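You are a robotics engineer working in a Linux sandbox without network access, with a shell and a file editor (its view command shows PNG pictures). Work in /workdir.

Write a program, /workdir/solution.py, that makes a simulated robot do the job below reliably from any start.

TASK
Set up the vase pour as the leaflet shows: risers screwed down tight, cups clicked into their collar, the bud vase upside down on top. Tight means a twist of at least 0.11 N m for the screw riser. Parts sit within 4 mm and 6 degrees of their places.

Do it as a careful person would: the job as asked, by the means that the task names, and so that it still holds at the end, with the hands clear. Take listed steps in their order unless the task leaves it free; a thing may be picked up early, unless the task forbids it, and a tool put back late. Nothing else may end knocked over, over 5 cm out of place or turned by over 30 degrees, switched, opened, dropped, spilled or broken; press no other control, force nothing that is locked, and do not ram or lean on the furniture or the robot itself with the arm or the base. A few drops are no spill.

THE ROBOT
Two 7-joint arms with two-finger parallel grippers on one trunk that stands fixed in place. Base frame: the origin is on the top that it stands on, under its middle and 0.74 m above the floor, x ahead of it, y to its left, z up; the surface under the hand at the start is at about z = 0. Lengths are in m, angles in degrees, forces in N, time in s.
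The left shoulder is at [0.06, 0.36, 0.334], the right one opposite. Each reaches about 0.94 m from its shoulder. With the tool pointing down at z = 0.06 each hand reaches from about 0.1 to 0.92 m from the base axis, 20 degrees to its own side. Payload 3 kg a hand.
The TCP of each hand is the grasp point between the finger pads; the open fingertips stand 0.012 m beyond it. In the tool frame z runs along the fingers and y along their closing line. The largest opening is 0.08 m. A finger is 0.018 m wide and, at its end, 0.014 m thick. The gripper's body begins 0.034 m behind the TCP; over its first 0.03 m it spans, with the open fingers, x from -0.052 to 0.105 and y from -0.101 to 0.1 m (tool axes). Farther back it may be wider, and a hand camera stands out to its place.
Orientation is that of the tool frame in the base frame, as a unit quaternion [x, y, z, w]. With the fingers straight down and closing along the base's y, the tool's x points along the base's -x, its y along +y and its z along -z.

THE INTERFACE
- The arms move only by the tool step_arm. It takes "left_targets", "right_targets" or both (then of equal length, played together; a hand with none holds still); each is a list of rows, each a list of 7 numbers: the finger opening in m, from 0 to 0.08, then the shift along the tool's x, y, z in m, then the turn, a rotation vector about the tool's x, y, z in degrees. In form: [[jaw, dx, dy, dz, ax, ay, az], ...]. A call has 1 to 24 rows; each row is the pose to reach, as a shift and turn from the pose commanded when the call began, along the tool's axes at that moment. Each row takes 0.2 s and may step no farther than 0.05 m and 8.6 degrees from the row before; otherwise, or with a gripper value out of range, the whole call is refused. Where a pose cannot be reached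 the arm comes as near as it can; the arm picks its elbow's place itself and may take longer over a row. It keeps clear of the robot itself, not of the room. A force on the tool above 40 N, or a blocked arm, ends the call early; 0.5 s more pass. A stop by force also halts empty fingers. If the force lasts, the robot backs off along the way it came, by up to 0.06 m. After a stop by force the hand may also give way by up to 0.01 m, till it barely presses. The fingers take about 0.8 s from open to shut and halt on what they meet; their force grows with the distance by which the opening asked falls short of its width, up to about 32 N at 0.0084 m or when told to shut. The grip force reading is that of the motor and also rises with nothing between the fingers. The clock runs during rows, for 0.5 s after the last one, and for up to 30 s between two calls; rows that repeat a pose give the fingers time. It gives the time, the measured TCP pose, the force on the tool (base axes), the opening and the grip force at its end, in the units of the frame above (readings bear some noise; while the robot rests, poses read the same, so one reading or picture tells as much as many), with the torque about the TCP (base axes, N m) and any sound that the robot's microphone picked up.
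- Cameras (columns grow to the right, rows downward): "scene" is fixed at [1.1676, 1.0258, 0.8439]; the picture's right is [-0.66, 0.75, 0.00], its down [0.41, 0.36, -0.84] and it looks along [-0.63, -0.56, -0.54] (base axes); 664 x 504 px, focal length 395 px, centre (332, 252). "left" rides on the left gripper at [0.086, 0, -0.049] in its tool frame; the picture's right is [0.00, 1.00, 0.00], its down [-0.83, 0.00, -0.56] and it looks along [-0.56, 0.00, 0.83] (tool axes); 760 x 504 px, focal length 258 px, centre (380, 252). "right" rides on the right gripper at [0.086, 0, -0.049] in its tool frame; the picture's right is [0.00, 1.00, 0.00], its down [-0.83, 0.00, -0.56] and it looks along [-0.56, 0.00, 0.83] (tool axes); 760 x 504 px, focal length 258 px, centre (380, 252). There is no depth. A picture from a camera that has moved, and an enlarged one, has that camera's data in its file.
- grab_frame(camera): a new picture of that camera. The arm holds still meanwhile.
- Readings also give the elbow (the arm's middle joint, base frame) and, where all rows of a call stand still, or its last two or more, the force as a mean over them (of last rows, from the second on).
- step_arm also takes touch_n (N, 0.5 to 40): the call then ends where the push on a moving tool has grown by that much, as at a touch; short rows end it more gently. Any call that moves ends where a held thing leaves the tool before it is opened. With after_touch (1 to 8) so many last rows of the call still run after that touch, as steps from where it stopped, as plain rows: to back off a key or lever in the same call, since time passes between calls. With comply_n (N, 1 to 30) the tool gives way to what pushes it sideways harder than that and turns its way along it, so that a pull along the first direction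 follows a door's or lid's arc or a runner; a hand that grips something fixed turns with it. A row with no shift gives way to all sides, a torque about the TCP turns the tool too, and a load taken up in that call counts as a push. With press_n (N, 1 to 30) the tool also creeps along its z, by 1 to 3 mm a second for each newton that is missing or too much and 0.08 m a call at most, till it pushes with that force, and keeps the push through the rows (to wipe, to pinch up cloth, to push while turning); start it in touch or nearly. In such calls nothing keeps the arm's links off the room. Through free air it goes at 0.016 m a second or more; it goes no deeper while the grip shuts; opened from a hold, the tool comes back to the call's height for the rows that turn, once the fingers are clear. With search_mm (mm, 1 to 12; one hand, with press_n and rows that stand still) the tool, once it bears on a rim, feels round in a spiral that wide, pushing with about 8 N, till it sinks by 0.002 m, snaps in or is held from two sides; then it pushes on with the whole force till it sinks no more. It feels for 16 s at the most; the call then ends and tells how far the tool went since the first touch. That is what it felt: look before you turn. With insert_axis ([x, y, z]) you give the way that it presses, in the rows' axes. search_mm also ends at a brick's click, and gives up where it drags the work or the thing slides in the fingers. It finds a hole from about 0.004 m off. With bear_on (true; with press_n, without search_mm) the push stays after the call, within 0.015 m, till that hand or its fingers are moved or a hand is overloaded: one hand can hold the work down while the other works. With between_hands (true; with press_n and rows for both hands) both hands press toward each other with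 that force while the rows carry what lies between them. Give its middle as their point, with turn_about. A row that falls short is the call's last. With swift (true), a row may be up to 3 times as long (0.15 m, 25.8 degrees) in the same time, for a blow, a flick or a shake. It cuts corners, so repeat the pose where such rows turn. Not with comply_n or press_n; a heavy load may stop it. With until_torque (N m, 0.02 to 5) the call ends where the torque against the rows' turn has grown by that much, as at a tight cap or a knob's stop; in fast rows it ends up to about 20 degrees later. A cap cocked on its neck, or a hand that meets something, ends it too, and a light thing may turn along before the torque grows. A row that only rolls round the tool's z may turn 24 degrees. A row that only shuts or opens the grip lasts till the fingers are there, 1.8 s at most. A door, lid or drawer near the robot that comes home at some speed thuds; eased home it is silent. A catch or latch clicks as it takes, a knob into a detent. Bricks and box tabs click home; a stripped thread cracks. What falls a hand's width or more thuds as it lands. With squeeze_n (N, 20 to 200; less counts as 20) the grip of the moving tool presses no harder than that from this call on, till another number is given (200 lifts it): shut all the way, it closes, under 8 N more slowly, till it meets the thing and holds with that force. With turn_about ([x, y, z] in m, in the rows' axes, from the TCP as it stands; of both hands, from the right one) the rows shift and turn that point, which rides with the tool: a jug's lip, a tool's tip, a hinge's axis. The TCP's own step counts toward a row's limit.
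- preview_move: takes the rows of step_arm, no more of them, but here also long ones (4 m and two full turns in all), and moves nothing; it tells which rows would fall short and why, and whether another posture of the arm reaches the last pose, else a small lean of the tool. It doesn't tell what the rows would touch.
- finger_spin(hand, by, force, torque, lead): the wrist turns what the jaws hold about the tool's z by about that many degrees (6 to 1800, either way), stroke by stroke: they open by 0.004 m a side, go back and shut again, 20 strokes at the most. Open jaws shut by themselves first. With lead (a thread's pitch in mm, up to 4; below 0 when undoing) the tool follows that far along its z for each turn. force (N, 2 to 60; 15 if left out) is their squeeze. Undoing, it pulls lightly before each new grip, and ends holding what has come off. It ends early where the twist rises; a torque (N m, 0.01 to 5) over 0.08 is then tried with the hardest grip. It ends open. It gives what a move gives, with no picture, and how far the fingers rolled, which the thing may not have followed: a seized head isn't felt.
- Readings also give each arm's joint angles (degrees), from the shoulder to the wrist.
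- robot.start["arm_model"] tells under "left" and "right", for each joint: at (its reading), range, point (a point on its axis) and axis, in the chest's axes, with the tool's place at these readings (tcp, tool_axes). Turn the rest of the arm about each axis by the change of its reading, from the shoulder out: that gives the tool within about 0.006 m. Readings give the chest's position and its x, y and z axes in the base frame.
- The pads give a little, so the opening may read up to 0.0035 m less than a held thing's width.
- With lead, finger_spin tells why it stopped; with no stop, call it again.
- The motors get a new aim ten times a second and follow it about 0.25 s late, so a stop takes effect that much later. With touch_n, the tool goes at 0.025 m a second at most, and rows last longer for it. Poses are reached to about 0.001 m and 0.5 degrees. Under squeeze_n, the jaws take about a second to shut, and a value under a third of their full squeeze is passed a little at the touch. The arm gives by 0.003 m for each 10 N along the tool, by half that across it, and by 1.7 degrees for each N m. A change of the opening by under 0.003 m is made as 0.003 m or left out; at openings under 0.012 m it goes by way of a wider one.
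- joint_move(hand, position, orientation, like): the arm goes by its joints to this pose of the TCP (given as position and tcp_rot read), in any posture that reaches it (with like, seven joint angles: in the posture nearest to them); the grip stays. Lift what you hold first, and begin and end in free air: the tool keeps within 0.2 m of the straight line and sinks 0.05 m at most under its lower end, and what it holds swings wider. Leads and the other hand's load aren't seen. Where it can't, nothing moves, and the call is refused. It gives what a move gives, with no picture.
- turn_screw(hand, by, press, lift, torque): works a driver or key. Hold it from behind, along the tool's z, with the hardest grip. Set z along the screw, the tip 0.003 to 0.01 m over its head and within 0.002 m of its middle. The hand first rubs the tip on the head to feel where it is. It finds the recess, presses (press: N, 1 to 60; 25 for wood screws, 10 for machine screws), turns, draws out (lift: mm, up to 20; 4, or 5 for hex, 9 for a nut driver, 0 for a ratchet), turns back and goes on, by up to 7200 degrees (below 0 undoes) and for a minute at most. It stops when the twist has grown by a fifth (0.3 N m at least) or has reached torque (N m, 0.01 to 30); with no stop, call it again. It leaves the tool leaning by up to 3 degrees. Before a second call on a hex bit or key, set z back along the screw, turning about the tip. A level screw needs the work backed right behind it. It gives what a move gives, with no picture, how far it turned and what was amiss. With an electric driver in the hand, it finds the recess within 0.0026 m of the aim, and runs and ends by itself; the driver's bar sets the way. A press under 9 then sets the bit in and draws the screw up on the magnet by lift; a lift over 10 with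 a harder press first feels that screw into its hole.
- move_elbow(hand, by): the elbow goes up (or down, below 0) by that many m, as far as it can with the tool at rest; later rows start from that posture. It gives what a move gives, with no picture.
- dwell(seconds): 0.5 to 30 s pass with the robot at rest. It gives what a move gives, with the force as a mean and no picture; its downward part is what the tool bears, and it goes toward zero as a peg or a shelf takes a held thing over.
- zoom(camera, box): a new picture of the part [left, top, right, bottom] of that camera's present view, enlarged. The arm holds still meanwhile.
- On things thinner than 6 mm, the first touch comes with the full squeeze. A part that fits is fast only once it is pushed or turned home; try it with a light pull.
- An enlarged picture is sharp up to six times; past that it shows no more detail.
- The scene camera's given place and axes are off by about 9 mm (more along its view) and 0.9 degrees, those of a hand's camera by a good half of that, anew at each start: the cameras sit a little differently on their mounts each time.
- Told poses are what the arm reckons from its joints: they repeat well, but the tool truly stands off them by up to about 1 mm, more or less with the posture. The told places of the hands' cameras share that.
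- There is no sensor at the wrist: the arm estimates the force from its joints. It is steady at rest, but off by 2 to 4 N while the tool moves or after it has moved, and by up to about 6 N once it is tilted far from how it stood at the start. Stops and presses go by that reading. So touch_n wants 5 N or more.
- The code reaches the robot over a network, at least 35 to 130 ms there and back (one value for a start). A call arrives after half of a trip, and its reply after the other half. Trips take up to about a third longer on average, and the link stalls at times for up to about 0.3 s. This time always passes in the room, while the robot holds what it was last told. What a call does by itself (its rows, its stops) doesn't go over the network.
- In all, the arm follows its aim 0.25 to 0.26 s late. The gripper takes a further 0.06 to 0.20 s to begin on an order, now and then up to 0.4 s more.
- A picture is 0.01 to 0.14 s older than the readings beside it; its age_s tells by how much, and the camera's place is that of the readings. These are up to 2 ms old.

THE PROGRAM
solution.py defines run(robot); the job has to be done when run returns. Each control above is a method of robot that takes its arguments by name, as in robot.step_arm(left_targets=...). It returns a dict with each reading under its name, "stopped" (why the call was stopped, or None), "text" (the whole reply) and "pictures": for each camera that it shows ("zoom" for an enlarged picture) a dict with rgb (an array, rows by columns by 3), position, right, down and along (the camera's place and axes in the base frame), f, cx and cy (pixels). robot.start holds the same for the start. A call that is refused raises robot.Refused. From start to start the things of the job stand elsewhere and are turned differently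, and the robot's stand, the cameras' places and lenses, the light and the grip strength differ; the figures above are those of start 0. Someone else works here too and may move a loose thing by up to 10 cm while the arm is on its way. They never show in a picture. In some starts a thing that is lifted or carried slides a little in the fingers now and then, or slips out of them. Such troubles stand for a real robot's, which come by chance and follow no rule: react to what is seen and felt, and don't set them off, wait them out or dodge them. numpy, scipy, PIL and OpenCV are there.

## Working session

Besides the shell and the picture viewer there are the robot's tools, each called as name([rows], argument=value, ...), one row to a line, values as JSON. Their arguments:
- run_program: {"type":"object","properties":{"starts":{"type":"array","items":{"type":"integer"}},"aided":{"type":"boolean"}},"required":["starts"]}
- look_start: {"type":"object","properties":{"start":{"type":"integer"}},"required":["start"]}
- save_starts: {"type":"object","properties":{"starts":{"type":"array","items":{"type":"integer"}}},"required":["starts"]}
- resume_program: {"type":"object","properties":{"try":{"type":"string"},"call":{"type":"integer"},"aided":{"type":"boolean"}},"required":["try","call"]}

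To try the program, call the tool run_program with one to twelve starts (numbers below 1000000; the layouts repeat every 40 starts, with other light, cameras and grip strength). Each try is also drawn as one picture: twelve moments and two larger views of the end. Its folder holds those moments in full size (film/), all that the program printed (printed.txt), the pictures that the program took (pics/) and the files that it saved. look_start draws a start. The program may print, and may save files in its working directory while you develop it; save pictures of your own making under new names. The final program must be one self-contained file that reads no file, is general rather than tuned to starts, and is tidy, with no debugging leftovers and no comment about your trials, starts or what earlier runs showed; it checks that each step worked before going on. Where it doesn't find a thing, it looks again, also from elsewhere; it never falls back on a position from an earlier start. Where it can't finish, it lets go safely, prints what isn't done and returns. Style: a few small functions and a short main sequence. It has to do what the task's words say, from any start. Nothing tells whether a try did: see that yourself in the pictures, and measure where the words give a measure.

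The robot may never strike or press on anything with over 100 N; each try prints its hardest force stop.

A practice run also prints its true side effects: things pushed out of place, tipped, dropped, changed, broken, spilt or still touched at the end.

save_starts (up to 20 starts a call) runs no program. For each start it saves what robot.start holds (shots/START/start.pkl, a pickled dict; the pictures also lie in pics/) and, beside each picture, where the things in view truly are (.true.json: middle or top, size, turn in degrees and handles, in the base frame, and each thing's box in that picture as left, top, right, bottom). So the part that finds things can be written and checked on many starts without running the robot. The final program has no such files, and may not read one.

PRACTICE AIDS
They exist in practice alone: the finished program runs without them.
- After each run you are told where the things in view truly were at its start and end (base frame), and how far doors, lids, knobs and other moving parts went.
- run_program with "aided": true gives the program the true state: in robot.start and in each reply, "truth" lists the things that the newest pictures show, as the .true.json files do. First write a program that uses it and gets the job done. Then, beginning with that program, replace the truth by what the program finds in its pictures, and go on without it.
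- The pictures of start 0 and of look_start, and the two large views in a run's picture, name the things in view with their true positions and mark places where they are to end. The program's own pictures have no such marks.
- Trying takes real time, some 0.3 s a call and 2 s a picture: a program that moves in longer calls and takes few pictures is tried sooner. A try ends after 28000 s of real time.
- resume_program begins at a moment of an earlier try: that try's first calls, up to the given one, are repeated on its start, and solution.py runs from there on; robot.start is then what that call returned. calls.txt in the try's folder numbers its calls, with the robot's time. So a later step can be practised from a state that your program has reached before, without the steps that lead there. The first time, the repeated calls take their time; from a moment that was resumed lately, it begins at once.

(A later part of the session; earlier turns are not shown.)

```bash
cd /workdir; cat src/i_handle.py
```

```text
# ---------------------------------------------------------------- picking and placing

# Heights above a part's foot at which it is gripped from its top, and from its side.
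END_GRIP = {RISER: 0.022, SLIM: 0.095, WIDE: 0.058, COLLAR: 0.0245, VASE: 0.085, LEVEL: 0.016}
SIDE_GRIPS = {RISER: (0.022, 0.027), SLIM: (0.07, 0.088, 0.05, 0.102, 0.025), WIDE: (0.025, 0.045), COLLAR: (0.008,),
              VASE: (0.059, 0.074, 0.044, 0.022), LEVEL: (0.016, 0.024)}
STANDING_TILTS = {RISER: (0, 8, -8, 16, -16)}
HOVER = 0.02


def grip_at(kind, height, pitch, short=0.003):
    """The tool in a thing's frame, a little short of its axis at height; at pitch 0 it comes from the thing's top."""
    return pose(Z * (height - kind.height / 2), downward(0, pitch)) @ pose(-Z * short)


def side_grips(kind):
    """Grips across a thing's axis, each with its cost; shallow ones and those from foot to top come last."""
    pitches = np.arange(-180, 180, 7.5)
    grips = [(grip_at(kind, height, pitch, short), cost + 0.2 * rank ** 2) for short, cost in ((-0.002, 0), (0.003, 0.8))
             for rank, height in enumerate(SIDE_GRIPS[kind]) for pitch in pitches]
    grips += [(grip_at(kind, height, pitch, 0.008), 2.5 + 0.2 * rank ** 2)
              for rank, height in enumerate(SIDE_GRIPS[kind]) for pitch in (75, 90, 105, -75, -90, -105)]
    if kind is LEVEL:
        grips += [(pose(rot=turn(X, 90)) @ grip_at(kind, kind.height / 2, pitch, short), cost)
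                  for short, cost in ((0.012, 1), (0.0145, 4)) for pitch in pitches]
    return grips + [(pose(X * 0.003, axes(-X, side * Y)), 3.5) for side in (-1, 1) if kind is RISER]


def grips_for(thing):
    """The grips that suit the way a thing rests, each with its cost."""
    kind, grips = thing.kind, side_grips(thing.kind)
    if thing.axis[2] > 0.9:
        from_top = [(grip_at(kind, END_GRIP[kind], pitch), abs(pitch) / 12) for pitch in (0, 10, -10, 20, -20, 30, -30)]
        grips = from_top + [(grip, cost + 2) for grip, cost in grips[::2]]
    return grips + [(pose(X * along) @ grip, cost + 4) for grip, cost in grips for along in (-0.032, 0.032) if kind is LEVEL]


def opening(kind, grip):
    return min(OPEN, np.ptp(kind.skin @ grip[:3, 1]) + 0.015)


def squeeze(kind):
    return 200 if kind in (RISER, LEVEL) else 20


def like_frames(kind, T):
    """The frames in which a thing fills the same room as in T, each at no cost."""
    T = pose(T[:3, 3], axes(T[:3, 2], Z + 0.001 * X)) if kind.round else T
    return [(T @ pose(rot=turn(Z, a)), 0) for a in range(0, 360, 15 if kind.round else 180)]


def pick_frames(thing):
    """The frames in which a thing may be gripped; the level also rolls into line with pads that come a little askew."""
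    frames = like_frames(thing.kind, thing.T)
    axis, rolls, cost = (X, (-15, 15), 3) if thing.kind is LEVEL else (Z, (-5, 5), 0.5)
    return frames + [(T @ pose(rot=turn(axis, roll)), cost) for T, _ in frames for roll in rolls if abs(axis @ T[2, :3]) < 0.7]


def near_to(point):
    return lambda spots: -0.15 * np.linalg.norm(spots - point, axis=1)


def resting_frames(scene, thing, liking, tilts):
    """Frames in which a thing rests on a free spot at one of the tilts; leaning and pointing away from the robot cost."""
    radius = max(np.linalg.norm(thing.kind.skin @ turn(Y, tilt)[:2].T, axis=1).max() for tilt in tilts)
    spots = scene.free_spots(thing, radius, liking)
    if not spots:
        raise Trouble(f"no free spot for the {thing.kind.name}")
    turns = [(turn(Z, yaw) @ turn(Y, tilt), (wrap(tilt, 90) / 12) ** 2) for yaw in range(0, 360, 30) for tilt in tilts]
    return [(rested(thing.kind, rot, spot), cost + 0.15 * rank - 20 * liked + 0.5 * rot[0, 2])
            for rank, (spot, liked) in enumerate(zip(spots, liking(np.array(spots)))) for rot, cost in turns]


def ranked(arm, frames, grip, balls, without=()):
    """The frames in which the hand has room for a grip, each after its cost, the cheapest first."""
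    tools = np.array([T for T, _ in frames]) @ grip
    slant, rise = np.abs(tools[:, 2, 1]), tools[:, 2, 2]
    outward = unit((tools[:, :3, 3] - arm.chain.points[0]) * (X + Y))
    cost = [cost for _, cost in frames] + np.arccos(np.clip(-rise, -1, 1)) ** 2 + 4 * slant + arm.scene.whims(len(frames))
    cost += np.sum((0.15 * tools[:, :3, 0] - 0.5 * tools[:, :3, 2]) * outward, 1)
    palms = carried(PALM, tools)
    possible = np.flatnonzero((slant < 0.4) & (rise < 0.4) & np.all(palms[..., 2] > palms[..., 3], 1))
    if len(possible):
        cost[possible] += arm.scene.risk(carried(balls, tools[possible]), without)
    return sorted(((cost[k], frames[k][0]) for k in possible if np.isfinite(cost[k])), key=lambda pair: pair[0])


def best_reachable(arm, options, grip, balls, lift, without=()):
    """Cost, frame and posture of the best of the ranked frames that the arm can come to and leave."""
    best = np.inf, None, None
    for cost, frame in options[:24]:
        if cost + 0.4 < best[0]:
            tool = frame @ grip
            posture = arm.posture(tool, balls, (-BACK_OFF * tool[:3, 2], lift * Z), without=without)
            if posture is not None and cost + arm.chain.strain(posture) < best[0]:
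                best = cost + arm.chain.strain(posture), frame, posture
    return best


def plan_pick(arm, thing, goals, depth):
    """The grip, frame and posture with which the arm best takes a thing to bring it to one of the goals."""
    frames, grips, plans, best = pick_frames(thing), grips_for(thing), [], (np.inf,)
    for grip, cost in grips:
        balls = hand_balls(opening(thing.kind, grip))
        picks = ranked(arm, frames, grip, balls)
        puts = picks and ranked(arm, goals, grip, balls, [thing])
        if puts:
            plans.append((cost + picks[0][0] + puts[0][0], cost, grip, balls, picks, puts))
    for bound, cost, grip, balls, picks, puts in sorted(plans, key=lambda plan: plan[0])[:20]:
        if bound + 0.6 < best[0]:
            pick_cost, frame, posture = best_reachable(arm, picks, grip, balls, LIFT, [thing])
            if pick_cost < np.inf:
                cost += pick_cost + best_reachable(arm, puts, grip, balls, depth + HOVER, [thing])[0]
                best = (cost, grip, frame, posture) if cost < best[0] else best
    if best[0] == np.inf:
        at_goal = not any(ranked(arm, goals, grip, hand_balls(opening(thing.kind, grip)), [thing]) for grip, _ in grips)
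        raise Blocked(f"no room to handle the {thing.kind.name}", goals[0][0][:3, 3] if at_goal else thing.middle)
    return best[1:]


def plan_put(arm, goals, depth):
    """The goal and posture that the arm best takes the held thing to, without turning it more than need be."""
    grip, now = inverse(arm.held.T), arm.T @ arm.held.T
    balls = hand_balls(opening(arm.held.kind, grip))
    goals = [(T, cost + 0.2 * Rotation.from_matrix(now[:3, :3].T @ T[:3, :3]).magnitude() ** 2) for T, cost in goals]
    cost, goal, posture = best_reachable(arm, ranked(arm, goals, grip, balls), grip, balls, depth + HOVER)
    if cost == np.inf:
        raise Blocked(f"no room for the hand at the {arm.held.kind.name}'s place", goals[0][0][:3, 3])
    return goal, posture


def reach_for(arm, thing, tool, posture):
    """Brings the open fingers round a thing, after a last look that it is still there."""
    arm.set_jaw(opening(thing.kind, inverse(thing.T) @ tool))
    arm.approach(tool, posture, -BACK_OFF * tool[:3, 2])
    if vacated(thing, arm.look()):
        raise Trouble(f"the {thing.kind.name} has moved")
    arm.move(tool, touch_n=8)


def close_on(arm, held):
    """Shuts the fingers on a thing that is posed in the tool frame, and checks their opening."""
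    arm.set_jaw(0, squeeze_n=squeeze(held.kind))
    if abs(held.distance(Y * arm.width / 2 + np.outer((-0.006, 0.003, 0.012), Z)).min()) > 0.005:
        raise Trouble(f"the fingers did not close on the {held.kind.name} as they should")


def check_hold(arm, view):
    """Notes how the held thing sits between the pads by now; one that has slid far has to be gripped anew."""
    if arm.grasp:
        slide, distance = slide_between(arm.held, arm.grasp, view)
        squeezed = abs(view.jaw - arm.grasp.jaw)
        arm.held, arm.grasp = Thing(arm.held.kind, slide @ arm.held.T), view if distance < LONG_SLIDE else None
        if distance > 0.003 or squeezed > 0.003:
            raise Trouble(f"the {arm.held.kind.name} has slid in the fingers")


def pick(arm, thing, goals, depth=0.0):
    """Takes up a loose thing in a way that suits the goals; one that slides in the fingers is put back."""
    grip, frame, posture = plan_pick(arm, thing, goals, depth)
    reach_for(arm, thing, frame @ grip, posture)
    held = Thing(thing.kind, inverse(grip))
    close_on(arm, held)
    arm.held = held
    arm.scene.loose.remove(thing)
    arm.grasp = arm.look()
    arm.move(shifted(arm.T, LIFT * Z))
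    try:
        check_hold(arm, arm.look())
    except Trouble:
        touch_down(arm, frame @ grip)
        let_go(arm)
        raise


def hover(arm, goals, depth=0.0, base=None):
    """Carries the held thing over the best of the goals; gives the tool pose that puts it there."""
    goal, posture = plan_put(arm, goals, depth)
    arm.approach(goal @ inverse(arm.held.T), posture, Z * (depth + HOVER))
    view = arm.look()
    check_hold(arm, view)
    if base and vacated(base, view, Thing(arm.held.kind, arm.T @ arm.held.T)):
        raise Trouble(f"the {base.kind.name} has moved")
    return goal @ inverse(arm.held.T)


def touch_down(arm, tool, farther=0.012):
    """Lowers the held thing till it bears, to tool or a little farther; gives how far above tool that was."""
    arm.move(raised(tool, arm.T[2, 3]), step=0.01)
    arm.sink(shifted(tool, -Z * farther))
    return arm.T[2, 3] - tool[2, 3]


def let_go(arm):
    """Opens the fingers, draws them back and notes the thing as loose."""
    held, arm.held = arm.held, None
    thing = Thing(held.kind, arm.T @ held.T)
    arm.set_jaw(opening(held.kind, inverse(held.T)))
    arm.scene.loose.append(thing)
    back_off(arm)
    return thing


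def back_off(arm):
    arm.retreat([-BACK_OFF * arm.T[:3, 2], BACK_OFF * unit(Z - arm.T[:3, 2]), BACK_OFF * Z])


def put_down(arm, goals):
    touch_down(arm, hover(arm, goals), LONG_SLIDE + 0.01)
    thing = let_go(arm)
    thing.T = settled(thing)
    return thing


def shift_to_spot(arm, thing, liking, tilts):
    """Sets a thing down on a free spot, with its axis at one of the tilts from upright."""
    goals = resting_frames(arm.scene, thing, liking, tilts)
    pick(arm, thing, goals)
    return put_down(arm, goals)


def turn_over(arm, thing):
    """Sets a thing down a quarter turn nearer to standing on its foot."""
    far = thing.axis[2] < -0.7 or (thing.kind is LEVEL and abs(thing.T[2, 1]) > 0.7)
    tilts = (90, -90) if far else STANDING_TILTS.get(thing.kind, (0,))
    return shift_to_spot(arm, thing, near_to((2 * thing.middle + arm.scene.pan.middle) / 3), tilts)


def make_room(arms, scene, room):
    """Moves the loose thing that most crowds a room to a spot away from it; what was just moved comes last."""
    def crowding(thing):
        return thing.middle[2] - thing.distance(room).min() - (flat_gap(thing.middle, scene.cleared) < 0.015)

    def liking(spots):
        apart = np.linalg.norm(spots[:, None] + Z * thing.kind.height - room, axis=2).min(1)
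        return near_to(thing.middle)(spots) + np.minimum(apart - max(0.11, thing.distance(room).min() + 0.07), 0)

    things = [thing for thing in scene.loose if thing.kind is not CANVAS and thing.distance(room).min() < 0.25]
    for thing in sorted(things, key=crowding, reverse=True):
        arm = arm_for(arms, thing.middle)
        tilt = 90 * round(angle(locate(arm, thing).axis, Z) / 90)
        with suppress(Blocked):
            scene.cleared = shift_to_spot(arm, thing, liking, {tilt, -tilt % 360}).middle
            return
    raise Trouble("nothing can be moved out of the way")


def come_over(arm, thing, height, jaw):
    """Brings the fingers, pointing down, over a standing thing; gives the tool pose at height above its foot."""
    grip, balls = grip_at(thing.kind, height, 0, 0), hand_balls(jaw)
    frames = like_frames(thing.kind, pose(thing.middle, axes(Z, thing.T[:3, 0])))
    frames = [(T, 0.2 * np.radians(angle((T @ grip)[:3, 0], arm.T[:3, 0])) ** 2) for T, _ in frames]
    _, frame, posture = best_reachable(arm, ranked(arm, frames, grip, balls, [thing]), grip, balls, LIFT, [thing])
    if frame is None:
        raise Blocked(f"no room over the {thing.kind.name}", thing.middle)
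    arm.set_jaw(jaw)
    arm.approach(frame @ grip, posture, Z * 0.035)
    return frame @ grip
```

```bash
cd /workdir; cat src/j_canvas.py src/k_job.py
```

```text
# ---------------------------------------------------------------- carrying the canvas between both hands

CORNER_PLAY, CLAMP_FORCE = 0.012, 10
CANVAS_BALLS = beads(floor_grid((-0.092, 0.093), (-0.069, 0.07), 0, 0.023).reshape(-1, 3), 0.0085)
# Ways to hold the corners, the safest first: the leans of the fingers, and how far their tips reach below the lower edge.
CRADLES = [((10, 15, 5), 0.011), ((15, 10, 20, 5, 25), 0.008), ((15, 5, 25, 35), -0.004)]


def corner_grips(corner, leans, below):
    """Tool poses in the canvas's frame with the open fingers astride a corner, each with its cost."""
    edge = CANVAS.half * (corner - Z) - unit(corner) * OPEN / 2
    return [(pose(edge, downward(bearing(corner), lean)) @ pose((-0.009, 0, below - FINGERTIP), turn(Z, spin)), rank)
            for rank, lean in enumerate(leans) for spin in (0, 180)]


def eased(grip, play=CORNER_PLAY):
    """A corner grip with the fingers drawn away from the canvas by play."""
    return shifted(grip, play * unit(grip[:3, 3] * (X + Y)))


def corner_plans(arm, canvas, grips, path, without):
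    """Cost, grip, first posture and body of the ways in which an arm can keep one of the grips along a path."""
    balls, plans = hand_balls(OPEN), []
    for grip, cost in grips:
        ends = np.vstack([path[[0, -1]] @ T for T in (grip, eased(grip))])
        if arm.scene.risk(carried(balls, ends), without).max() < np.inf:
            for posture in arm.chain.postures(canvas.T @ grip):
                postures = arm.chain.follow(posture, path @ grip)
                if postures is not None and arm.is_clear(postures, balls, without=without):
                    body = arm_balls(arm.chain, postures[::3], PALM[::3])
                    plans.append((cost + arm.chain.strain(postures).max() + arm.scene.whims(1)[0], grip, posture, body))
    return plans


def best_carry(arms, canvas, place, cradle, without):
    """The goal, the carrying height and each arm's plan that keep the arms farthest from trouble, or None."""
    for height in (0.09, 0.115, 0.145):
        options = []
        for (goal, _), (a, b) in product(like_frames(CANVAS, place), product((-1, 1), repeat=2)):
            corner, path = a * X + b * Y, np.array([canvas.T, *arch(canvas.T, goal, height, 0.02, 5)])
            if (canvas.T[:3, :3] @ corner)[1] < 0 and arms[0].scene.gaps(carried(CANVAS_BALLS, path[3:-2]), without).min() > 0.008:
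                for right, left in product(*(corner_plans(arm, canvas, corner_grips(side * corner, *cradle), path, without)
                                             for arm, side in zip(arms, (1, -1)))):
                    gap = gap_between(right[3], left[3]).min()
                    if gap > 0.01:
                        options.append((right[0] + left[0] + 0.04 / gap, goal, height, (right, left)))
        if options:
            return min(options, key=lambda option: option[0])[1:]


def plan_carry(arms, canvas, place):
    """The goal, the carrying height, and each arm's grip and posture; clearing the way goes before a less safe hold."""
    scene = arms[0].scene
    for rank, cradle in enumerate(CRADLES):
        if best := best_carry(arms, canvas, place, cradle, [canvas]):
            return *best[:2], [plan[1:3] for plan in best[2]]
        if scene.setbacks < 3 + 2 * rank and (best := best_carry(arms, canvas, place, cradle, scene.loose)):
            raise Blocked("no room to carry the canvas", [plan[3][..., :3] for plan in best[2]])
    raise Blocked("no way to carry the canvas", canvas.middle)


def draw_together(arms, by):
    """Moves each hand toward the other one; gives the force with which they then push on what is between them."""
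    span, steps = unit((arms[1].T - arms[0].T)[:3, 3]), np.linspace(0, by, 2 + int(abs(by) / 0.002))
    move_together(arms, [[shifted(arm.T, side * step * span) for step in steps] for arm, side in zip(arms, (1, -1))])
    reply = arms[0].call("dwell", seconds=0.5)
    arms[1].read(reply)
    return np.subtract(reply["left_force"], reply["right_force"]) @ span / 2


def clamp(arms, canvas, holds):
    """Presses two opposite corners between the hands; gives each hand's aim in the canvas's frame."""
    for arm in arms:
        arm.park()
    for arm, (grip, posture) in zip(arms[::-1], holds[::-1]):
        arm.set_jaw(OPEN)
        arm.approach(canvas.T @ eased(grip), posture, BACK_OFF * Z)
    if any(vacated(canvas, arm.look()) for arm in arms):
        raise Trouble("the canvas has moved")
    for arm, (grip, _) in zip(arms, holds):
        arm.move(canvas.T @ eased(grip), touch_n=8)
    idle = draw_together(arms, CORNER_PLAY - 0.004)
    for play in np.arange(0.002, -0.015, -0.002):
        if draw_together(arms, 0.002) > idle + CLAMP_FORCE:
            return [eased(grip, play) for grip, _ in holds]
    raise Trouble("the hands did not meet the canvas")


def held_canvas(arms, grips):
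    """The canvas's pose as the hands that clamp it give it."""
    frames = [arm.T @ inverse(grip) for arm, grip in zip(arms, grips)]
    have, want = (arms[1].T - arms[0].T)[:3, 3], frames[0][:3, :3] @ (grips[1] - grips[0])[:3, 3]
    return pose((frames[0] + frames[1])[:3, 3] / 2, turn(Z, bearing(have) - bearing(want)) @ frames[0][:3, :3])


def carry(arms, grips, goal, height=0.0, step=0.012, **options):
    """Takes the clamped canvas to goal by way of height; tells whether nothing stopped it."""
    now = held_canvas(arms, grips)
    poses = np.array([now, *arch(now, goal, height, step, 3)])
    return move_together(arms, [poses @ grip for grip in grips], **options)


def let_down(arms, grips, level):
    """Lowers the canvas till it bears, at most to level."""
    for _ in range(8):
        now = held_canvas(arms, grips)
        if carry(arms, grips, shifted(now, Z * (level - now[2, 3])), step=0.002, touch_n=5):
            return
        if now[2, 3] - held_canvas(arms, grips)[2, 3] < 0.001:
            return


def lay_canvas(arms, canvas, place):
    """Carries the canvas to its place and lets it down there."""
    goal, height, holds = plan_carry(arms, canvas, place)
    grips, above = clamp(arms, canvas, holds), shifted(goal, Z * 0.018)
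    try:
        if not (carry(arms, grips, above, height) and carry(arms, grips, above)):
            raise Trouble("the canvas was held up on its way")
    finally:
        let_down(arms, grips, goal[2, 3] - 0.004)
        canvas.T = held_canvas(arms, grips)
        draw_together(arms, -CORNER_PLAY - 0.005)
        for arm in arms:
            arm.retreat([BACK_OFF * Z, -BACK_OFF * arm.T[:3, 2]])


# ---------------------------------------------------------------- the steps of the leaflet

# What each part sits on, the height of its middle when it is set there, and how deep it then is in or over its seat.
SEATS = {RISER: (PAN, 0.0425, 0.008), CANVAS: (PAN, 0.056, 0), LEVEL: (CANVAS, 0.0785, 0), WIDE: (CANVAS, 0.1025, 0),
         COLLAR: (WIDE, 0.1435, 0.009), SLIM: (COLLAR, 0.202, 0.011), VASE: (COLLAR, 0.214, 0.0965)}
LEVEL_OFFSET, RISER_BODY, TIGHT_TOP = -0.08, 0.036, 0.0485
THREAD_PITCH, TIGHT = 1.25, 0.25
MOST_TURNS, MOST_SETBACKS = 45, 9


def place_of(scene, kind):
    """Where the next part of a kind belongs."""
    pan, (base, height, _) = scene.pan, SEATS[kind]
    if base is PAN:
        spot = apply(pan.T, STUDS[scene.count(RISER)]) if kind is RISER else pan.middle
    elif base is CANVAS:
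        spot = (pan.middle + scene.part(CANVAS).middle) / 2 + pan.T[:3, 0] * LEVEL_OFFSET * (kind is LEVEL)
    else:
        spot = scene.part(base).middle
    return pose(spot * (X + Y) + Z * height, pan.T[:3, :3] @ turn(Z, 90 * (kind is LEVEL)))


def in_place(scene, thing, gap, degrees, rise=0.005):
    place = place_of(scene, thing.kind)
    twist = 0 if thing.kind.round else abs(wrap(angle(thing.T[:3, 0], place[:3, 0]), 180))
    return (flat_gap(thing.middle, place[:3, 3]) < gap and abs(thing.middle[2] - place[2, 3]) < rise
            and max(angle(thing.axis, Z), twist) < degrees)


def choose(scene, kind):
    """The loose part of a kind that is nearest to done or else has most room; if none shows, its place is looked at."""
    def merit(thing):
        others = [other for other in [*scene.loose, *scene.fixed] if other is not thing]
        room = min(other.distance(thing.skin).min() for other in others)
        return in_place(scene, thing, 0.006, 15, 0.015) + (scene.pan.distance(thing.middle) < 0.03) / 2 + room + scene.whims(1)[0] / 10

    if not any(thing.kind is kind for thing in scene.loose):
        scene.loose.append(Thing(kind, place_of(scene, kind)))
    return max((thing for thing in scene.loose if thing.kind is kind), key=merit)


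def keep_free(scene, room, thing):
    """No other loose thing may reach into the room."""
    for other in scene.loose:
        if other is not thing and min(room.distance(other.skin).min(), other.distance(room.skin).min()) < 0.003:
            raise Blocked(f"the {other.kind.name} is in the way", other.middle)


def seat(arm, tool, depth):
    """Lowers the held part to its place, feeling round for the seat if it bears on a rim, and lets go there."""
    name, slack, above = arm.held.kind.name, min(0.6 * depth, 0.008) or 0.01, arm.T
    short = touch_down(arm, tool)
    if depth and short > slack:
        arm.call("step_arm", **arm.rows([arm.T] * 3), press_n=8, search_mm=4, insert_axis=(-arm.T[2, :3]).tolist())
        short = touch_down(arm, shifted(arm.T, Z * (tool - arm.T)[2, 3]))
    if not -0.006 < short < slack:
        arm.slide(raised(arm.T, above[2, 3]), step=0.01)
        raise Trouble(f"the {name} did not find its seat")
    return let_go(arm)


def bring(arms, scene, kind):
    """Takes a part to its place, turning it over on the way if need be; gives the arm and the part."""
    thing, (base, _, depth) = choose(scene, kind), SEATS[kind]
    for _ in range(4):
        arm = arm_for(arms, thing.middle)
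        measure(arm, scene.pan if base is CANVAS else scene.part(base))
        if in_place(scene, locate(arm, thing), 0.004 if depth else 0.015, 8, 0.015 if kind is RISER else 0.005):
            return arm, thing
        place = place_of(scene, kind)
        keep_free(scene, Thing(kind, place), thing)
        try:
            pick(arm, thing, like_frames(kind, place), depth)
        except Blocked:
            if thing.axis[2] > 0.9:
                raise
            thing = turn_over(arm, thing)
        else:
            return arm, seat(arm, hover(arm, like_frames(kind, place), depth, scene.part(base)), depth)
    raise Trouble(f"the {kind.name} does not stay upright")


def feel_top(arm, thing, top):
    """Sets the fingertips on the face of a thing that is top above its foot; gives that face's height."""
    tool = come_over(arm, thing, top + FINGERTIP, 0.023)
    arm.move(shifted(tool, Z * 0.012))
    if not arm.sink(shifted(tool, -Z * 0.016)):
        raise Trouble(f"the fingertips did not meet the {thing.kind.name}")
    return arm.T[2, 3] - FINGERTIP


def screw_down(arm, riser):
    """Turns a riser that sits on its stud till the twist rises, and feels that it is down on the nut."""
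    keep_free(arm.scene, post(riser.middle * (X + Y) + Z * 0.068, 0.125, 0.2), riser)
    arm.move(come_over(arm, riser, END_GRIP[RISER] + 0.003, 0.052), touch_n=8)
    tight = any("twist" in (arm.call("finger_spin", hand=arm.side, by=1200, torque=TIGHT, lead=THREAD_PITCH)["stopped"] or "")
                for _ in range(4))
    arm.jaw = arm.width
    back_off(arm)
    riser.T = pose(riser.middle * (X + Y) + Z * (TIGHT_TOP - RISER_BODY + RISER.height / 2))
    top = feel_top(arm, riser, RISER_BODY)
    back_off(arm)
    if not tight or abs(top - TIGHT_TOP) > 0.0025:
        raise Trouble("the riser is not tight on its nut")


def press_home(arm, thing):
    """Pushes on the top of a part that sits in its seat, harder and harder, till it snaps in."""
    seated = SEATS[thing.kind][1] + thing.kind.height / 2
    top, snapped = feel_top(arm, thing, thing.kind.height), False
    rest = arm.T
    for _ in range(8 if top < seated + 0.004 else 0):
        reply = arm.call("step_arm", **arm.rows([shifted(arm.T, -Z * 0.003)] * 3))
        snapped = "snap" in reply["text"]
        if snapped or reply["stopped"]:
            break
    arm.slide(shifted(arm.T, Z * 0.03), step=0.005)
    arm.move(shifted(rest, Z * BACK_OFF))
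    if not snapped and top > seated:
        raise Trouble(f"the {thing.kind.name} did not click")


def centre(arm, thing, clicked=()):
    """Shifts a standing part, with the parts that are clicked to it, till it is seen upright in its place on the canvas."""
    for allowed in (0.0014, 0.0018, 0.0022, 0.0028)[thing.kind in (SLIM, VASE):]:
        measure(arm, thing)
        target = place_of(arm.scene, WIDE if thing.kind.round else LEVEL)
        twist = 0 if thing.kind.round else wrap(bearing(target[:3, 0]) - bearing(thing.T[:3, 0]), 180)
        if thing.axis[2] < 0.99:
            break
        if flat_gap(thing.middle, target[:3, 3]) < allowed and abs(twist) < 3:
            return thing
        jaw = opening(thing.kind, np.eye(4))
        tool = come_over(arm, thing, END_GRIP[thing.kind] + 0.003, jaw)
        goal = pose(target[:3, 3] * (X + Y) + Z * tool[2, 3], turn(Z, twist) @ tool[:3, :3])
        arm.move(tool, touch_n=8)
        close_on(arm, Thing(thing.kind, inverse(tool) @ thing.T))
        for stop in (arm.T, goal):
            arm.move(shifted(stop, Z * 0.003), step=0.003)
        touch_down(arm, goal)
        arm.set_jaw(jaw)
        for part in (thing, *clicked):
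            part.T = goal @ inverse(tool) @ part.T
        back_off(arm)
    raise Trouble(f"the {thing.kind.name} does not stand in its place")


def fit_riser(arms, scene, kind):
    arm, riser = bring(arms, scene, kind)
    screw_down(arm, riser)
    return riser


def fit_canvas(arms, scene, kind):
    canvas = choose(scene, kind)
    for _ in range(4):
        measure(arm_for(arms, scene.pan.middle), scene.pan)
        measure(arm_for(arms, canvas.middle), canvas)
        if in_place(scene, canvas, 0.0035, 2.5, 0.004):
            return canvas
        keep_free(scene, Thing(kind, place_of(scene, kind)), canvas)
        lay_canvas(arms, canvas, place_of(scene, kind))
    raise Trouble("the canvas does not lie flat on the risers")


def stand(arms, scene, kind):
    return centre(*bring(arms, scene, kind))


def click_on(arms, scene, kind):
    arm, thing = bring(arms, scene, kind)
    press_home(arm, thing)
    thing.T = place_of(scene, kind)
    return centre(arm, thing, [part for part in scene.built if part.kind in (WIDE, COLLAR)])


STEPS = {RISER: fit_riser, CANVAS: fit_canvas, LEVEL: stand, WIDE: stand, COLLAR: click_on, SLIM: click_on, VASE: stand}


def left_to_do(scene):
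    return [kind for kind in STEPS for _ in range(PARTS[kind] - scene.count(kind))]


def free_hands(arms, scene):
    """Puts down what is held and draws the fingers back from whatever they are near."""
    for arm in arms:
        if arm.held:
            arm.retreat([LIFT * Z])
            put_down(arm, resting_frames(scene, arm.held, near_to(arm.T[:3, 3]), (0, 90, -90, 180)))
        elif not arm.is_clear(arm.q[None], hand_balls(OPEN), 0.015):
            arm.set_jaw(max(arm.jaw, min(OPEN, arm.width + 0.015)))
            back_off(arm)


def do_next(arms, scene, trouble):
    """Sorts out the last trouble, if any, and builds in the next part."""
    if isinstance(trouble, Blocked) and not any(arm.held for arm in arms):
        make_room(arms, scene, trouble.room)
    elif trouble or not scene.pan:
        free_hands(arms, scene)
        survey(arms, scene)
    kind = left_to_do(scene)[0]
    part = STEPS[kind](arms, scene, kind)
    scene.loose.remove(part)
    scene.built.append(part)


def run(robot):
    scene, trouble = Scene(), None
    arms = [Arm(robot, side, scene) for side in ("right", "left")]
    arms[0].other, arms[1].other = arms[::-1]
    for _ in range(MOST_TURNS):
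        if left_to_do(scene) and scene.setbacks < MOST_SETBACKS:
            try:
                do_next(arms, scene, trouble)
                trouble, scene.setbacks = None, 0
            except Exception as latest:  # Whatever it was, the next turn frees the hands and looks again.
                trouble, scene.setbacks = latest, scene.setbacks + 1
                print("Setback:", trouble)
    with suppress(Trouble):
        free_hands(arms, scene)
        for arm in arms:
            arm.park()
    if left_to_do(scene):
        print("Not done:", ", ".join(kind.name for kind in left_to_do(scene)))
```

```bash
cd /workdir; cat src/d_cam.py src/e_see.py
```

```text
# ---------------------------------------------------------------- cameras

MOUNT = pose([0.086, 0, -0.049], axes([-0.5625, 0, 0.8269], Y))
DESK_COLOUR = np.array([132, 110, 87])


def paint_masks(rgb):
    """Which pixels of a white-balanced picture show which paint; gleams and stains within a patch belong to it."""
    image = np.log(cv2.GaussianBlur(rgb.astype(np.float32), (0, 0), 0.7) + 6)
    warm, yellow, light = image[..., 0] - image[..., 1], image[..., 1] - image[..., 2], image[..., 1] - np.log(116)
    green, blue = (warm < -0.06) & (yellow > 0.12), (warm < -0.07) & (yellow < 0.12)
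    wood = (np.abs(warm - 0.22) < 0.14) & (yellow > 0.12) & (light > -0.9)
    usual = cv2.blur((light + yellow) * wood, (251, 251)) / (cv2.blur(wood * 1.0, (251, 251)) + 1e-6)
    glass = (warm < np.where(light < -0.1, 0.08, -0.05)) & (yellow < 0.35) & (light > -1.1)
    glass &= cv2.blur(blue * 1.0, (61, 61)) > 0.02
    brightest = cv2.dilate(light, np.ones((11, 11)))
    pink = warm - 1.5 * np.abs(yellow) > 0.14
    masks = {"red": (warm > 0.45) | pink, "green": green, "blue": blue | glass, "teal": warm < -0.08,
             "level": green | ((light < -0.55) & (warm + yellow < 0.3)), "grey": warm + yellow < 0.22,
             "white": (warm + yellow < 0.22) & (light > np.maximum(brightest - 0.13, 0.25)),
             "wood": wood, "board": wood & (light + yellow > usual + 0.1),
             "yellow": (np.abs(warm) < 0.15) & (yellow > 0.6) & (light > 0)}
    for paint, mask in masks.items():
        _, labels, stats, _ = cv2.connectedComponentsWithStats((~mask).astype(np.uint8), connectivity=4)
        holes = stats[:, cv2.CC_STAT_AREA] < {"grey": 8000, "wood": 300}.get(paint, 1200)
        masks[paint] = (mask | holes[labels]).astype(np.uint8)
    return masks


@dataclass
class View:
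    """A picture with its camera: told is the reported pose, fix corrects the mount and gain the colours."""
    rgb: np.ndarray
    told: np.ndarray
    f: float
    middle: np.ndarray
    jaw: float
    fix: np.ndarray
    gain: np.ndarray

    @classmethod
    def of(cls, picture, jaw, fix, gain):
        rot = Rotation.from_matrix(np.transpose([picture[k] for k in ("right", "down", "along")])).as_matrix()
        middle = np.array([picture["cx"], picture["cy"]]) - 0.5
        return cls(np.asarray(picture["rgb"], np.uint8), pose(picture["position"], rot), picture["f"], middle, jaw, fix, gain)

    @cached_property
    def T(self):
        return self.told @ self.fix

    @property
    def eye(self):
        return self.T[:3, 3]

    @cached_property
    def masks(self):
        return paint_masks(self.rgb * self.gain)

    @cached_property
    def coloured(self):
        return self.masks["red"] | self.masks["green"] | self.masks["blue"]

    @cached_property
    def clear(self):
        """Mask of the pixels that the camera's own hand does not hide."""
        mask = np.ones(self.rgb.shape[:2], np.uint8)
        tool = self.told @ inverse(MOUNT)
        for middle, half in [*finger_boxes(self.jaw), ([0, 0, -0.055], [0.024, 0.1, 0.018])]:
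            corners = apply(tool, middle + CORNERS * (np.array(half) + 0.0012))
            cv2.fillConvexPoly(mask, cv2.convexHull(self.project(corners).astype(np.int32)), 0)
        return mask

    def project(self, points):
        local = apply(inverse(self.T), points)
        return np.clip(self.middle + self.f * local[..., :2] / np.maximum(local[..., 2:], 1e-3), -5000, 5000)

    def rays(self, pixels):
        flat = (np.asarray(pixels, float) - self.middle) / self.f
        return unit(np.concatenate([flat, np.ones_like(flat[..., :1])], -1) @ self.T[:3, :3].T)

    def sample(self, image, points):
        """What an image of this view holds at a grid or a list of points in the room; 0 outside the picture."""
        pixels = self.project(points).astype(np.float32)
        values = cv2.remap(image, pixels.reshape(-1, *pixels.shape[-2:]), None, cv2.INTER_LINEAR)
        return values.reshape(pixels.shape[:-1] + image.shape[2:])


def eye_pose(eye, yaw, pitch):
    """The tool pose that puts the hand's camera at eye."""
    rot = downward(yaw, pitch)
    return pose(eye - rot @ MOUNT[:3, 3], rot)


def floor_grid(x_range, y_range, z, pitch):
    x, y = np.meshgrid(np.arange(*x_range, pitch), np.arange(*y_range, pitch), indexing="ij")
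    return np.stack([x, y, np.full_like(x, z)], -1)


def track_marks(views, reach):
    """Follows paint marks near the middle of the table through the views: pixels, NaN where unseen."""
    pitch, half = 0.0008, 11
    grid = floor_grid((0.25, 0.8), (-0.45, 0.45), 0.006, pitch)
    maps, valid = [], []
    for view in views:
        lab = view.sample(cv2.cvtColor(view.rgb.astype(np.float32) / 255, cv2.COLOR_RGB2LAB), grid)
        maps.append(lab * np.float32([0.3, 1, 1]))
        valid.append(cv2.erode(view.sample(view.clear, grid), np.ones((2 * half + 1,) * 2)))
    edge = half + reach + 1
    tracks = []
    for first in range(0, len(views), 2):
        inner = np.pad(valid[first][edge:-edge, edge:-edge], edge)
        marks = cv2.goodFeaturesToTrack(maps[first][..., 1] - 0.5 * maps[first][..., 2], 100, 0.003, 9, mask=inner, blockSize=9)
        for col, row in marks[:, 0].astype(int):
            patch = maps[first][row - half:row + half + 1, col - half:col + half + 1]
            track = np.full((len(views), 2), np.nan)
            for k, view in enumerate(views):
                match = cv2.matchTemplate(maps[k][row - edge:row + edge + 1, col - edge:col + edge + 1], patch, cv2.TM_CCOEFF_NORMED)
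                i, j = np.array(np.unravel_index(match[1:-1, 1:-1].argmax(), (2 * reach + 1,) * 2)) + 1
                if match[i, j] > 0.85 and valid[k][row + i - reach - 1, col + j - reach - 1]:
                    di, dj = vertex(*match[i - 1:i + 2, j]), vertex(*match[i, j - 1:j + 2])
                    track[k] = view.project(grid[row, col] + pitch * np.array([i + di - reach - 1, j + dj - reach - 1, 0]))
            if np.isfinite(track[:, 0]).sum() >= 4:
                tracks.append(track)
    return np.array(tracks)


def vertex(before, peak, after):
    """Where the parabola through three even samples has its top."""
    return np.clip(0.5 * (after - before) / np.maximum(2 * peak - before - after, 1e-9), -1, 1)


def ray_misses(views, tracks):
    """By how far each ray misses the point where the rays of its track meet best."""
    seen = np.isfinite(tracks[..., 0])
    rays = np.stack([view.rays(np.nan_to_num(tracks[:, k])) for k, view in enumerate(views)], 1)
    eyes = np.array([view.eye for view in views])
    across = (np.eye(3) - rays[..., None] * rays[..., None, :]) * seen[..., None, None]
    points = np.linalg.solve(across.sum(1), np.einsum("tvij,vj->ti", across, eyes)[..., None])[..., 0]
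    return np.einsum("tvij,tvj->tvi", across, points[:, None] - eyes), points


def calibrate(views):
    """The correction of a hand camera's mount under which its views agree, and the gain that evens out its colours."""
    v = np.zeros(6)
    for reach in (22, 6):
        tracks = track_marks([replace(view, fix=nudge(v)) for view in views], reach)
        if len(tracks) < 12:
            raise Trouble("too few marks on the table to calibrate a hand camera")

        def misses(v):
            return ray_misses([replace(view, fix=nudge(v)) for view in views], tracks)[0]

        for limit in (0.002, 0.0008, 0.0006):
            v = least_squares(lambda v: np.r_[misses(v).ravel(), v * 0.005], v, loss="cauchy", f_scale=limit / 2).x
            worst = np.linalg.norm(misses(v), axis=2).max(1)
            tracks = tracks[worst <= max(2 * limit, np.median(worst))]
    grid = floor_grid((0.35, 0.7), (-0.5, 0.5), 0, 0.01)
    desk = np.vstack([view.sample(view.rgb, grid)[view.sample(view.clear, grid) > 0] for view in views])
    return nudge(v), DESK_COLOUR / np.median(desk, 0)




# ---------------------------------------------------------------- finding things in pictures

def outline(views, paint):
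    """Rays through the outlines of a paint's patches: eye, direction, outward normal and angular length of each."""
    found = [np.zeros((0, 10))]
    for view in views:
        inside = cv2.erode(view.clear, np.ones((7, 7)), borderValue=0)
        for contour in cv2.findContours(view.masks[paint], cv2.RETR_LIST, cv2.CHAIN_APPROX_NONE)[0]:
            pixels = contour[:, 0]
            if len(pixels) > 30:
                chord = unit(np.roll(pixels, -3, 0) - np.roll(pixels, 3, 0))
                edge = pixels + 0.45 * chord[:, ::-1] * [-1, 1]
                rays = view.rays(edge)
                normals = unit(np.cross(rays, view.rays(edge + chord)))
                table = np.column_stack([np.tile(view.eye, (len(rays), 1)), rays, normals, np.full(len(rays), 1 / view.f)])
                found.append(table[inside[pixels[:, 1], pixels[:, 0]] > 0])
    return np.vstack(found)


def rays_near(thing, rays, most):
    off = np.linalg.norm(np.cross(thing.middle - rays[:, :3], rays[:, 3:6]), axis=1)
    near = rays[off < thing.kind.reach + 0.015]
    stride = 1 + len(near) // most
    return near[::stride] * np.r_[np.ones(9), stride]


def grazes(thing, rays):
    """For outline rays: their nearest point to the thing, and their gap to it (large if it faces away)."""
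    eyes, directions, normals = rays[:, :3], rays[:, 3:6], rays[:, 6:9]
    points = eyes + directions * np.sum((thing.middle - eyes) * directions, 1, keepdims=True)
    for span, count in ((1, 21), (0.1, 7), (0.025, 7)):
        along = points[:, None] + directions[:, None] * np.linspace(-span, span, count)[:, None] * thing.kind.reach
        gaps = thing.distance(along)
        points = along[np.arange(len(rays)), gaps.argmin(1)]
    facing = thing.distance(points + 0.004 * normals) - thing.distance(points - 0.004 * normals) > 0.002
    return points, np.where(facing, gaps.min(1), 1)


def fit(thing, rays, free=ANY_MOTION, scales=(8, 6, 4, 3, 2, 1.5, 1, 1)):
    """A copy of a thing, moved by the motions in free till the outline rays graze it."""
    for scale in np.array(scales) / 1000:
        near = rays_near(thing, rays, 400 if scale > 0.0015 else 1200)
        points, gaps = grazes(thing, near)
        J = np.hstack([near[:, 6:9], np.cross(points - thing.middle, near[:, 6:9])])
        weights = 1 / (1 + (gaps / scale) ** 2) ** 2
        damping = np.diag([1, 1, 1] + [thing.kind.reach ** 2] * 3) / 2
        v = free.T @ np.linalg.solve(free @ (J.T * weights @ J + damping) @ free.T, free @ (J.T @ (weights * gaps)))
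        thing = Thing(thing.kind, pose(thing.middle + v[:3], nudge(v)[:3, :3] @ thing.T[:3, :3]))
    return thing


def support(thing, views, rays):
    """The share of a thing's outline that the views bear out."""
    expected = 0.05
    for view in views:
        hull = cv2.convexHull(view.project(thing.skin).astype(np.int32))
        expected += np.sum(cv2.polylines(np.zeros_like(view.clear), [hull], True, 1) & view.clear) / view.f
    near = rays_near(thing, rays, 2000)
    return np.sum(near[:, 9] * np.exp(-(grazes(thing, near)[1] / (0.0014 + 0.006 * thing.kind.reach)) ** 2)) / expected


def best_fit(kind, starts, views, rays, free, doubt=lambda thing: 0):
    """The best of the fits from several starting poses, and its support; doubt counts against a fit."""
    fits = [fit(Thing(kind, T), rays, free) for T in starts]
    return max(((thing, support(thing, views, rays)) for thing in fits), key=lambda pair: pair[1] - doubt(pair[0]))


def settled(thing):
    """The nearest pose in which a thing would stand or lie on level ground."""
    kind, up = thing.kind, thing.T[2, :3]
    if kind.round and abs(up[2]) < 0.7:
        rests = [unit(unit(up * (X + Y)) + Z * slope) for slope in np.arange(-0.2, 0.2, 0.004)]
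        rest = max(rests, key=lambda rest: (kind.skin @ rest).min())
    else:
        rest = max([X, Y, Z, -X, -Y, -Z], key=lambda rest: rest @ up)
    return thing.T @ pose(rot=turn(np.cross(rest, up), angle(rest, up)))


def refit(thing, views, doubt=None):
    """A thing fitted anew, resting level if that suits the views, and its support; in doubt also the other way round."""
    kind, rays = thing.kind, outline(views, thing.kind.paint)
    if doubt and kind.round:
        best, backing = best_fit(kind, [thing.T, thing.T @ FLIP], views, rays, ANY_MOTION,
                                 lambda fitted: doubt(fitted) + 0.04 * (fitted.axis @ thing.axis < 0))
    else:
        best, backing = best_fit(kind, [thing.T], views, rays, ANY_MOTION)
    level, level_backing = best_fit(kind, [settled(best)], views, rays, LEVEL_MOTION)
    share = (0.85 if angle(best.axis, level.axis) < 6 else 0.96) if kind.round else 0.94
    return (level, level_backing) if level_backing > share * backing else (best, backing)


def lacks_vial(level, views):
    """Whether the views look at the face of the level that is taken for its top, and no vial shows there."""
    face = apply(level.T, floor_grid((-0.012, 0.013), (-0.003, 0.004), LEVEL.height / 2, 0.003))
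    facing = [view for view in views if angle(view.eye - level.middle, level.axis) < 70]
    return facing and all(view.sample(view.masks["yellow"], face).mean() < 0.1 for view in facing)


def occupied(views, paint, points):
    """How surely each point lies in something of this paint; a view in which other parts hide it has no say."""
    votes, voters = 0, 0
    for view in views:
        others = view.coloured | view.masks["grey"] * (paint == "board")
        votes = votes + view.sample(view.clear & view.masks[paint], points).astype(np.float32)
        voters = voters + view.sample(view.clear & (view.masks[paint] | 1 - others), points).astype(np.float32)
    return np.where(voters >= 2, (votes / np.maximum(voters, 1)) ** 3, 0.3)


def vacated(thing, view, hider=None):
    """Whether the bare ground shows where a thing should be; hider is a thing in front of it."""
    own = view.masks["grey" if thing.kind is CANVAS else thing.kind.paint]
    bare = view.clear & (view.masks["wood"] | view.masks["grey"]) & 1 - (view.coloured | own)
    if hider:
        cv2.fillConvexPoly(bare, cv2.convexHull(view.project(hider.skin).astype(np.int32)), 0)
    return view.sample(bare, apply(thing.T, 0.7 * thing.kind.skin)).mean() > 0.2


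def rested(kind, rot, spot):
    """The pose in which a thing that is turned by rot just touches the ground at the height of spot."""
    return pose(spot - Z * (kind.skin @ rot[2]).min(), rot)


def resting_turns(kind):
    if kind.round:
        return [axes(Z), axes(-Z)][:1 if kind is RISER else 2] + [axes(heading(a)) for a in range(0, 360, 20)]
    yaws = range(-135, -44, 5) if kind is LEAFLET else range(0, 180, 6)
    return [turn(Z, a) @ axes(up).T for a in yaws for up in ((Z, Y, X) if kind is LEVEL else (Z,))]


def search(kind, count, views, known=(), ground=0.0, free=FLAT_MOTION, least=0.4, doubt=lambda thing: 0):
    """Finds up to count things of a kind anywhere on the desk, apart from the known ones."""
    z = ground + min(0.016, 1.4 * kind.half.min())
    grid = floor_grid((0.05, 0.9), (-0.72, 0.72), z, 0.003)
    span = 0.003 * (int(kind.reach / 0.003) + 4)
    patch = floor_grid((-span, span + 0.001), (-span, span + 0.001), z, 0.003)
    taken, rays = occupied(views, kind.paint, grid), outline(views, kind.paint)
    rests, scores, found = [rested(kind, rot, Z * ground) for rot in resting_turns(kind)], [], []
    for thing in known:
        taken[(thing.kind.paint == kind.paint) & (thing.distance(grid + Z * (thing.middle[2] - z)) < 0)] = 0
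    for T in rests:
        gap = Thing(kind, T).distance(patch)
        core, halo = gap < 0, (gap > 0.003) & (gap < 0.012)
        scores.append(cv2.filter2D(taken, -1, core / core.sum() - 0.6 * halo / halo.sum(), borderType=cv2.BORDER_CONSTANT))
    scores = np.array(scores)
    for thing in known:
        scores[:, thing.distance(grid) < 0] = 0
    for _ in range(count + 6):
        _, row, col = np.unravel_index(scores.argmax(), scores.shape)
        window = np.s_[max(row - 4, 0):row + 5, max(col - 4, 0):col + 5]
        local = scores[(slice(None), *window)].reshape(len(rests), -1)
        if len(found) == count or local.max() < 0.15:
            break
        starts = [shifted(rests[k], grid[window].reshape(-1, 3)[local[k].argmax()] * [1, 1, 0])
                  for k in np.argsort(-local.max(1))[:10] if local[k].max() > 0.7 * local.max()]
        best, backing = best_fit(kind, starts, views, rays, free, doubt)
        scores[:, np.linalg.norm(grid - grid[row, col], axis=2) < max(0.015, 0.25 * kind.reach)] = 0
        apart = all(thing.distance(best.middle) > 0.4 * kind.half.min() for thing in [*known, *found])
        if backing - doubt(best) > least and apart:
            found.append(best)
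            scores[:, best.distance(grid) < 0.004] = 0
    return found


# ---------------------------------------------------------------- watching what is held

SLIDES = np.array([pose((x / 1000, 0, z / 1000), turn(Y, a))
                   for x, z, a in product(range(-14, 15), range(-14, 15), range(-21, 22, 3))])
LONG_SLIDE = 0.025  # How far a thing is taken to have sunk if none of the slides matches.


def creases(thing, view):
    """Points on the rims and flanks of a thing that a view shows, and the way in which each edge runs."""
    around, found = np.array([heading(a) for a in range(0, 360, 9)]), []
    for piece in thing.kind.pieces:
        rims = [apply(thing.T, np.clip(around * 1.7, -1, 1) * (x, y, 0) + r * around + z * Z) for z, x, y, r, _ in piece]
        hull = np.vstack(rims)[cv2.convexHull(np.float32(view.project(np.vstack(rims))), returnPoints=False)[:, 0]]
        for loop in (*rims, hull):
            found += [np.linspace((a, b - a), (b, b - a), 1 + int(np.linalg.norm(b - a) / 0.003), endpoint=False)
                      for a, b in zip(loop, np.roll(loop, 1, 0)) if loop is not hull or abs((b - a) @ thing.axis) > 0.001]
    points, tangents = np.vstack(found).transpose(1, 0, 2)
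    sight = points + np.multiply.outer((0.002, 0.005, 0.01, 0.02, 0.04), unit(view.eye - points))
    shown = (thing.distance(sight).min(0) > -0.0004) | (thing.kind is VASE)
    return points[shown], tangents[shown]


def edge_strength(view, points, slopes):
    """For sets of points, how plainly the view shows an edge through each that has its slope (in eighths of a half turn)."""
    image = np.log(cv2.GaussianBlur(view.rgb.astype(np.float32), (0, 0), 1.2) + 15)
    gradient = np.stack([cv2.Sobel(image, -1, *order, scale=1 / 8) for order in ((1, 0), (0, 1))], -1)
    strength = np.zeros(points.shape[:2])
    for slope in set(slopes):
        along, across = np.abs(gradient @ np.float32(turn(Z, 22.5 * slope)[:2, :2])).max(2).transpose(2, 0, 1)
        edges = np.where(view.clear, 1 - 1 / (1 + 25 * np.maximum(across - along, 0)), np.float32(0.1))
        strength[:, slopes == slope] = view.sample(cv2.GaussianBlur(edges, (0, 0), 1.2), points[:, slopes == slope])
    return strength


def slide_between(held, before, after):
    """How a thing has slid between the pads from one view to the next, and by how far; all in the tool frame."""
    down = -(after.told @ inverse(MOUNT))[2, :3]
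    before, after = replace(before, told=MOUNT), replace(after, told=MOUNT)
    points, tangents = creases(held, before)
    slopes = np.round(bearing((before.project(points + 0.01 * tangents) - before.project(points)).T) / 22.5) % 8
    beside = points + np.multiply.outer(np.linspace(-0.0025, 0.0025, 21), unit(np.cross(tangents, points - before.eye)))
    strength = edge_strength(before, beside, slopes)
    points, weights = beside[strength.argmax(0), np.arange(len(points))], strength.max(0) ** 2
    moved = carried(beads(points, 0), SLIDES)[..., :3]
    distances = np.linalg.norm(moved - points, axis=2).mean(1)
    matches = edge_strength(after, moved, slopes) @ weights / weights.sum()
    best = np.argmax(matches - 28 * distances)
    if matches[best] < 0.5 * np.average(strength.max(0), weights=weights):
        return pose(LONG_SLIDE * down * (X + Z)), LONG_SLIDE
    return SLIDES[best], distances[best]
```

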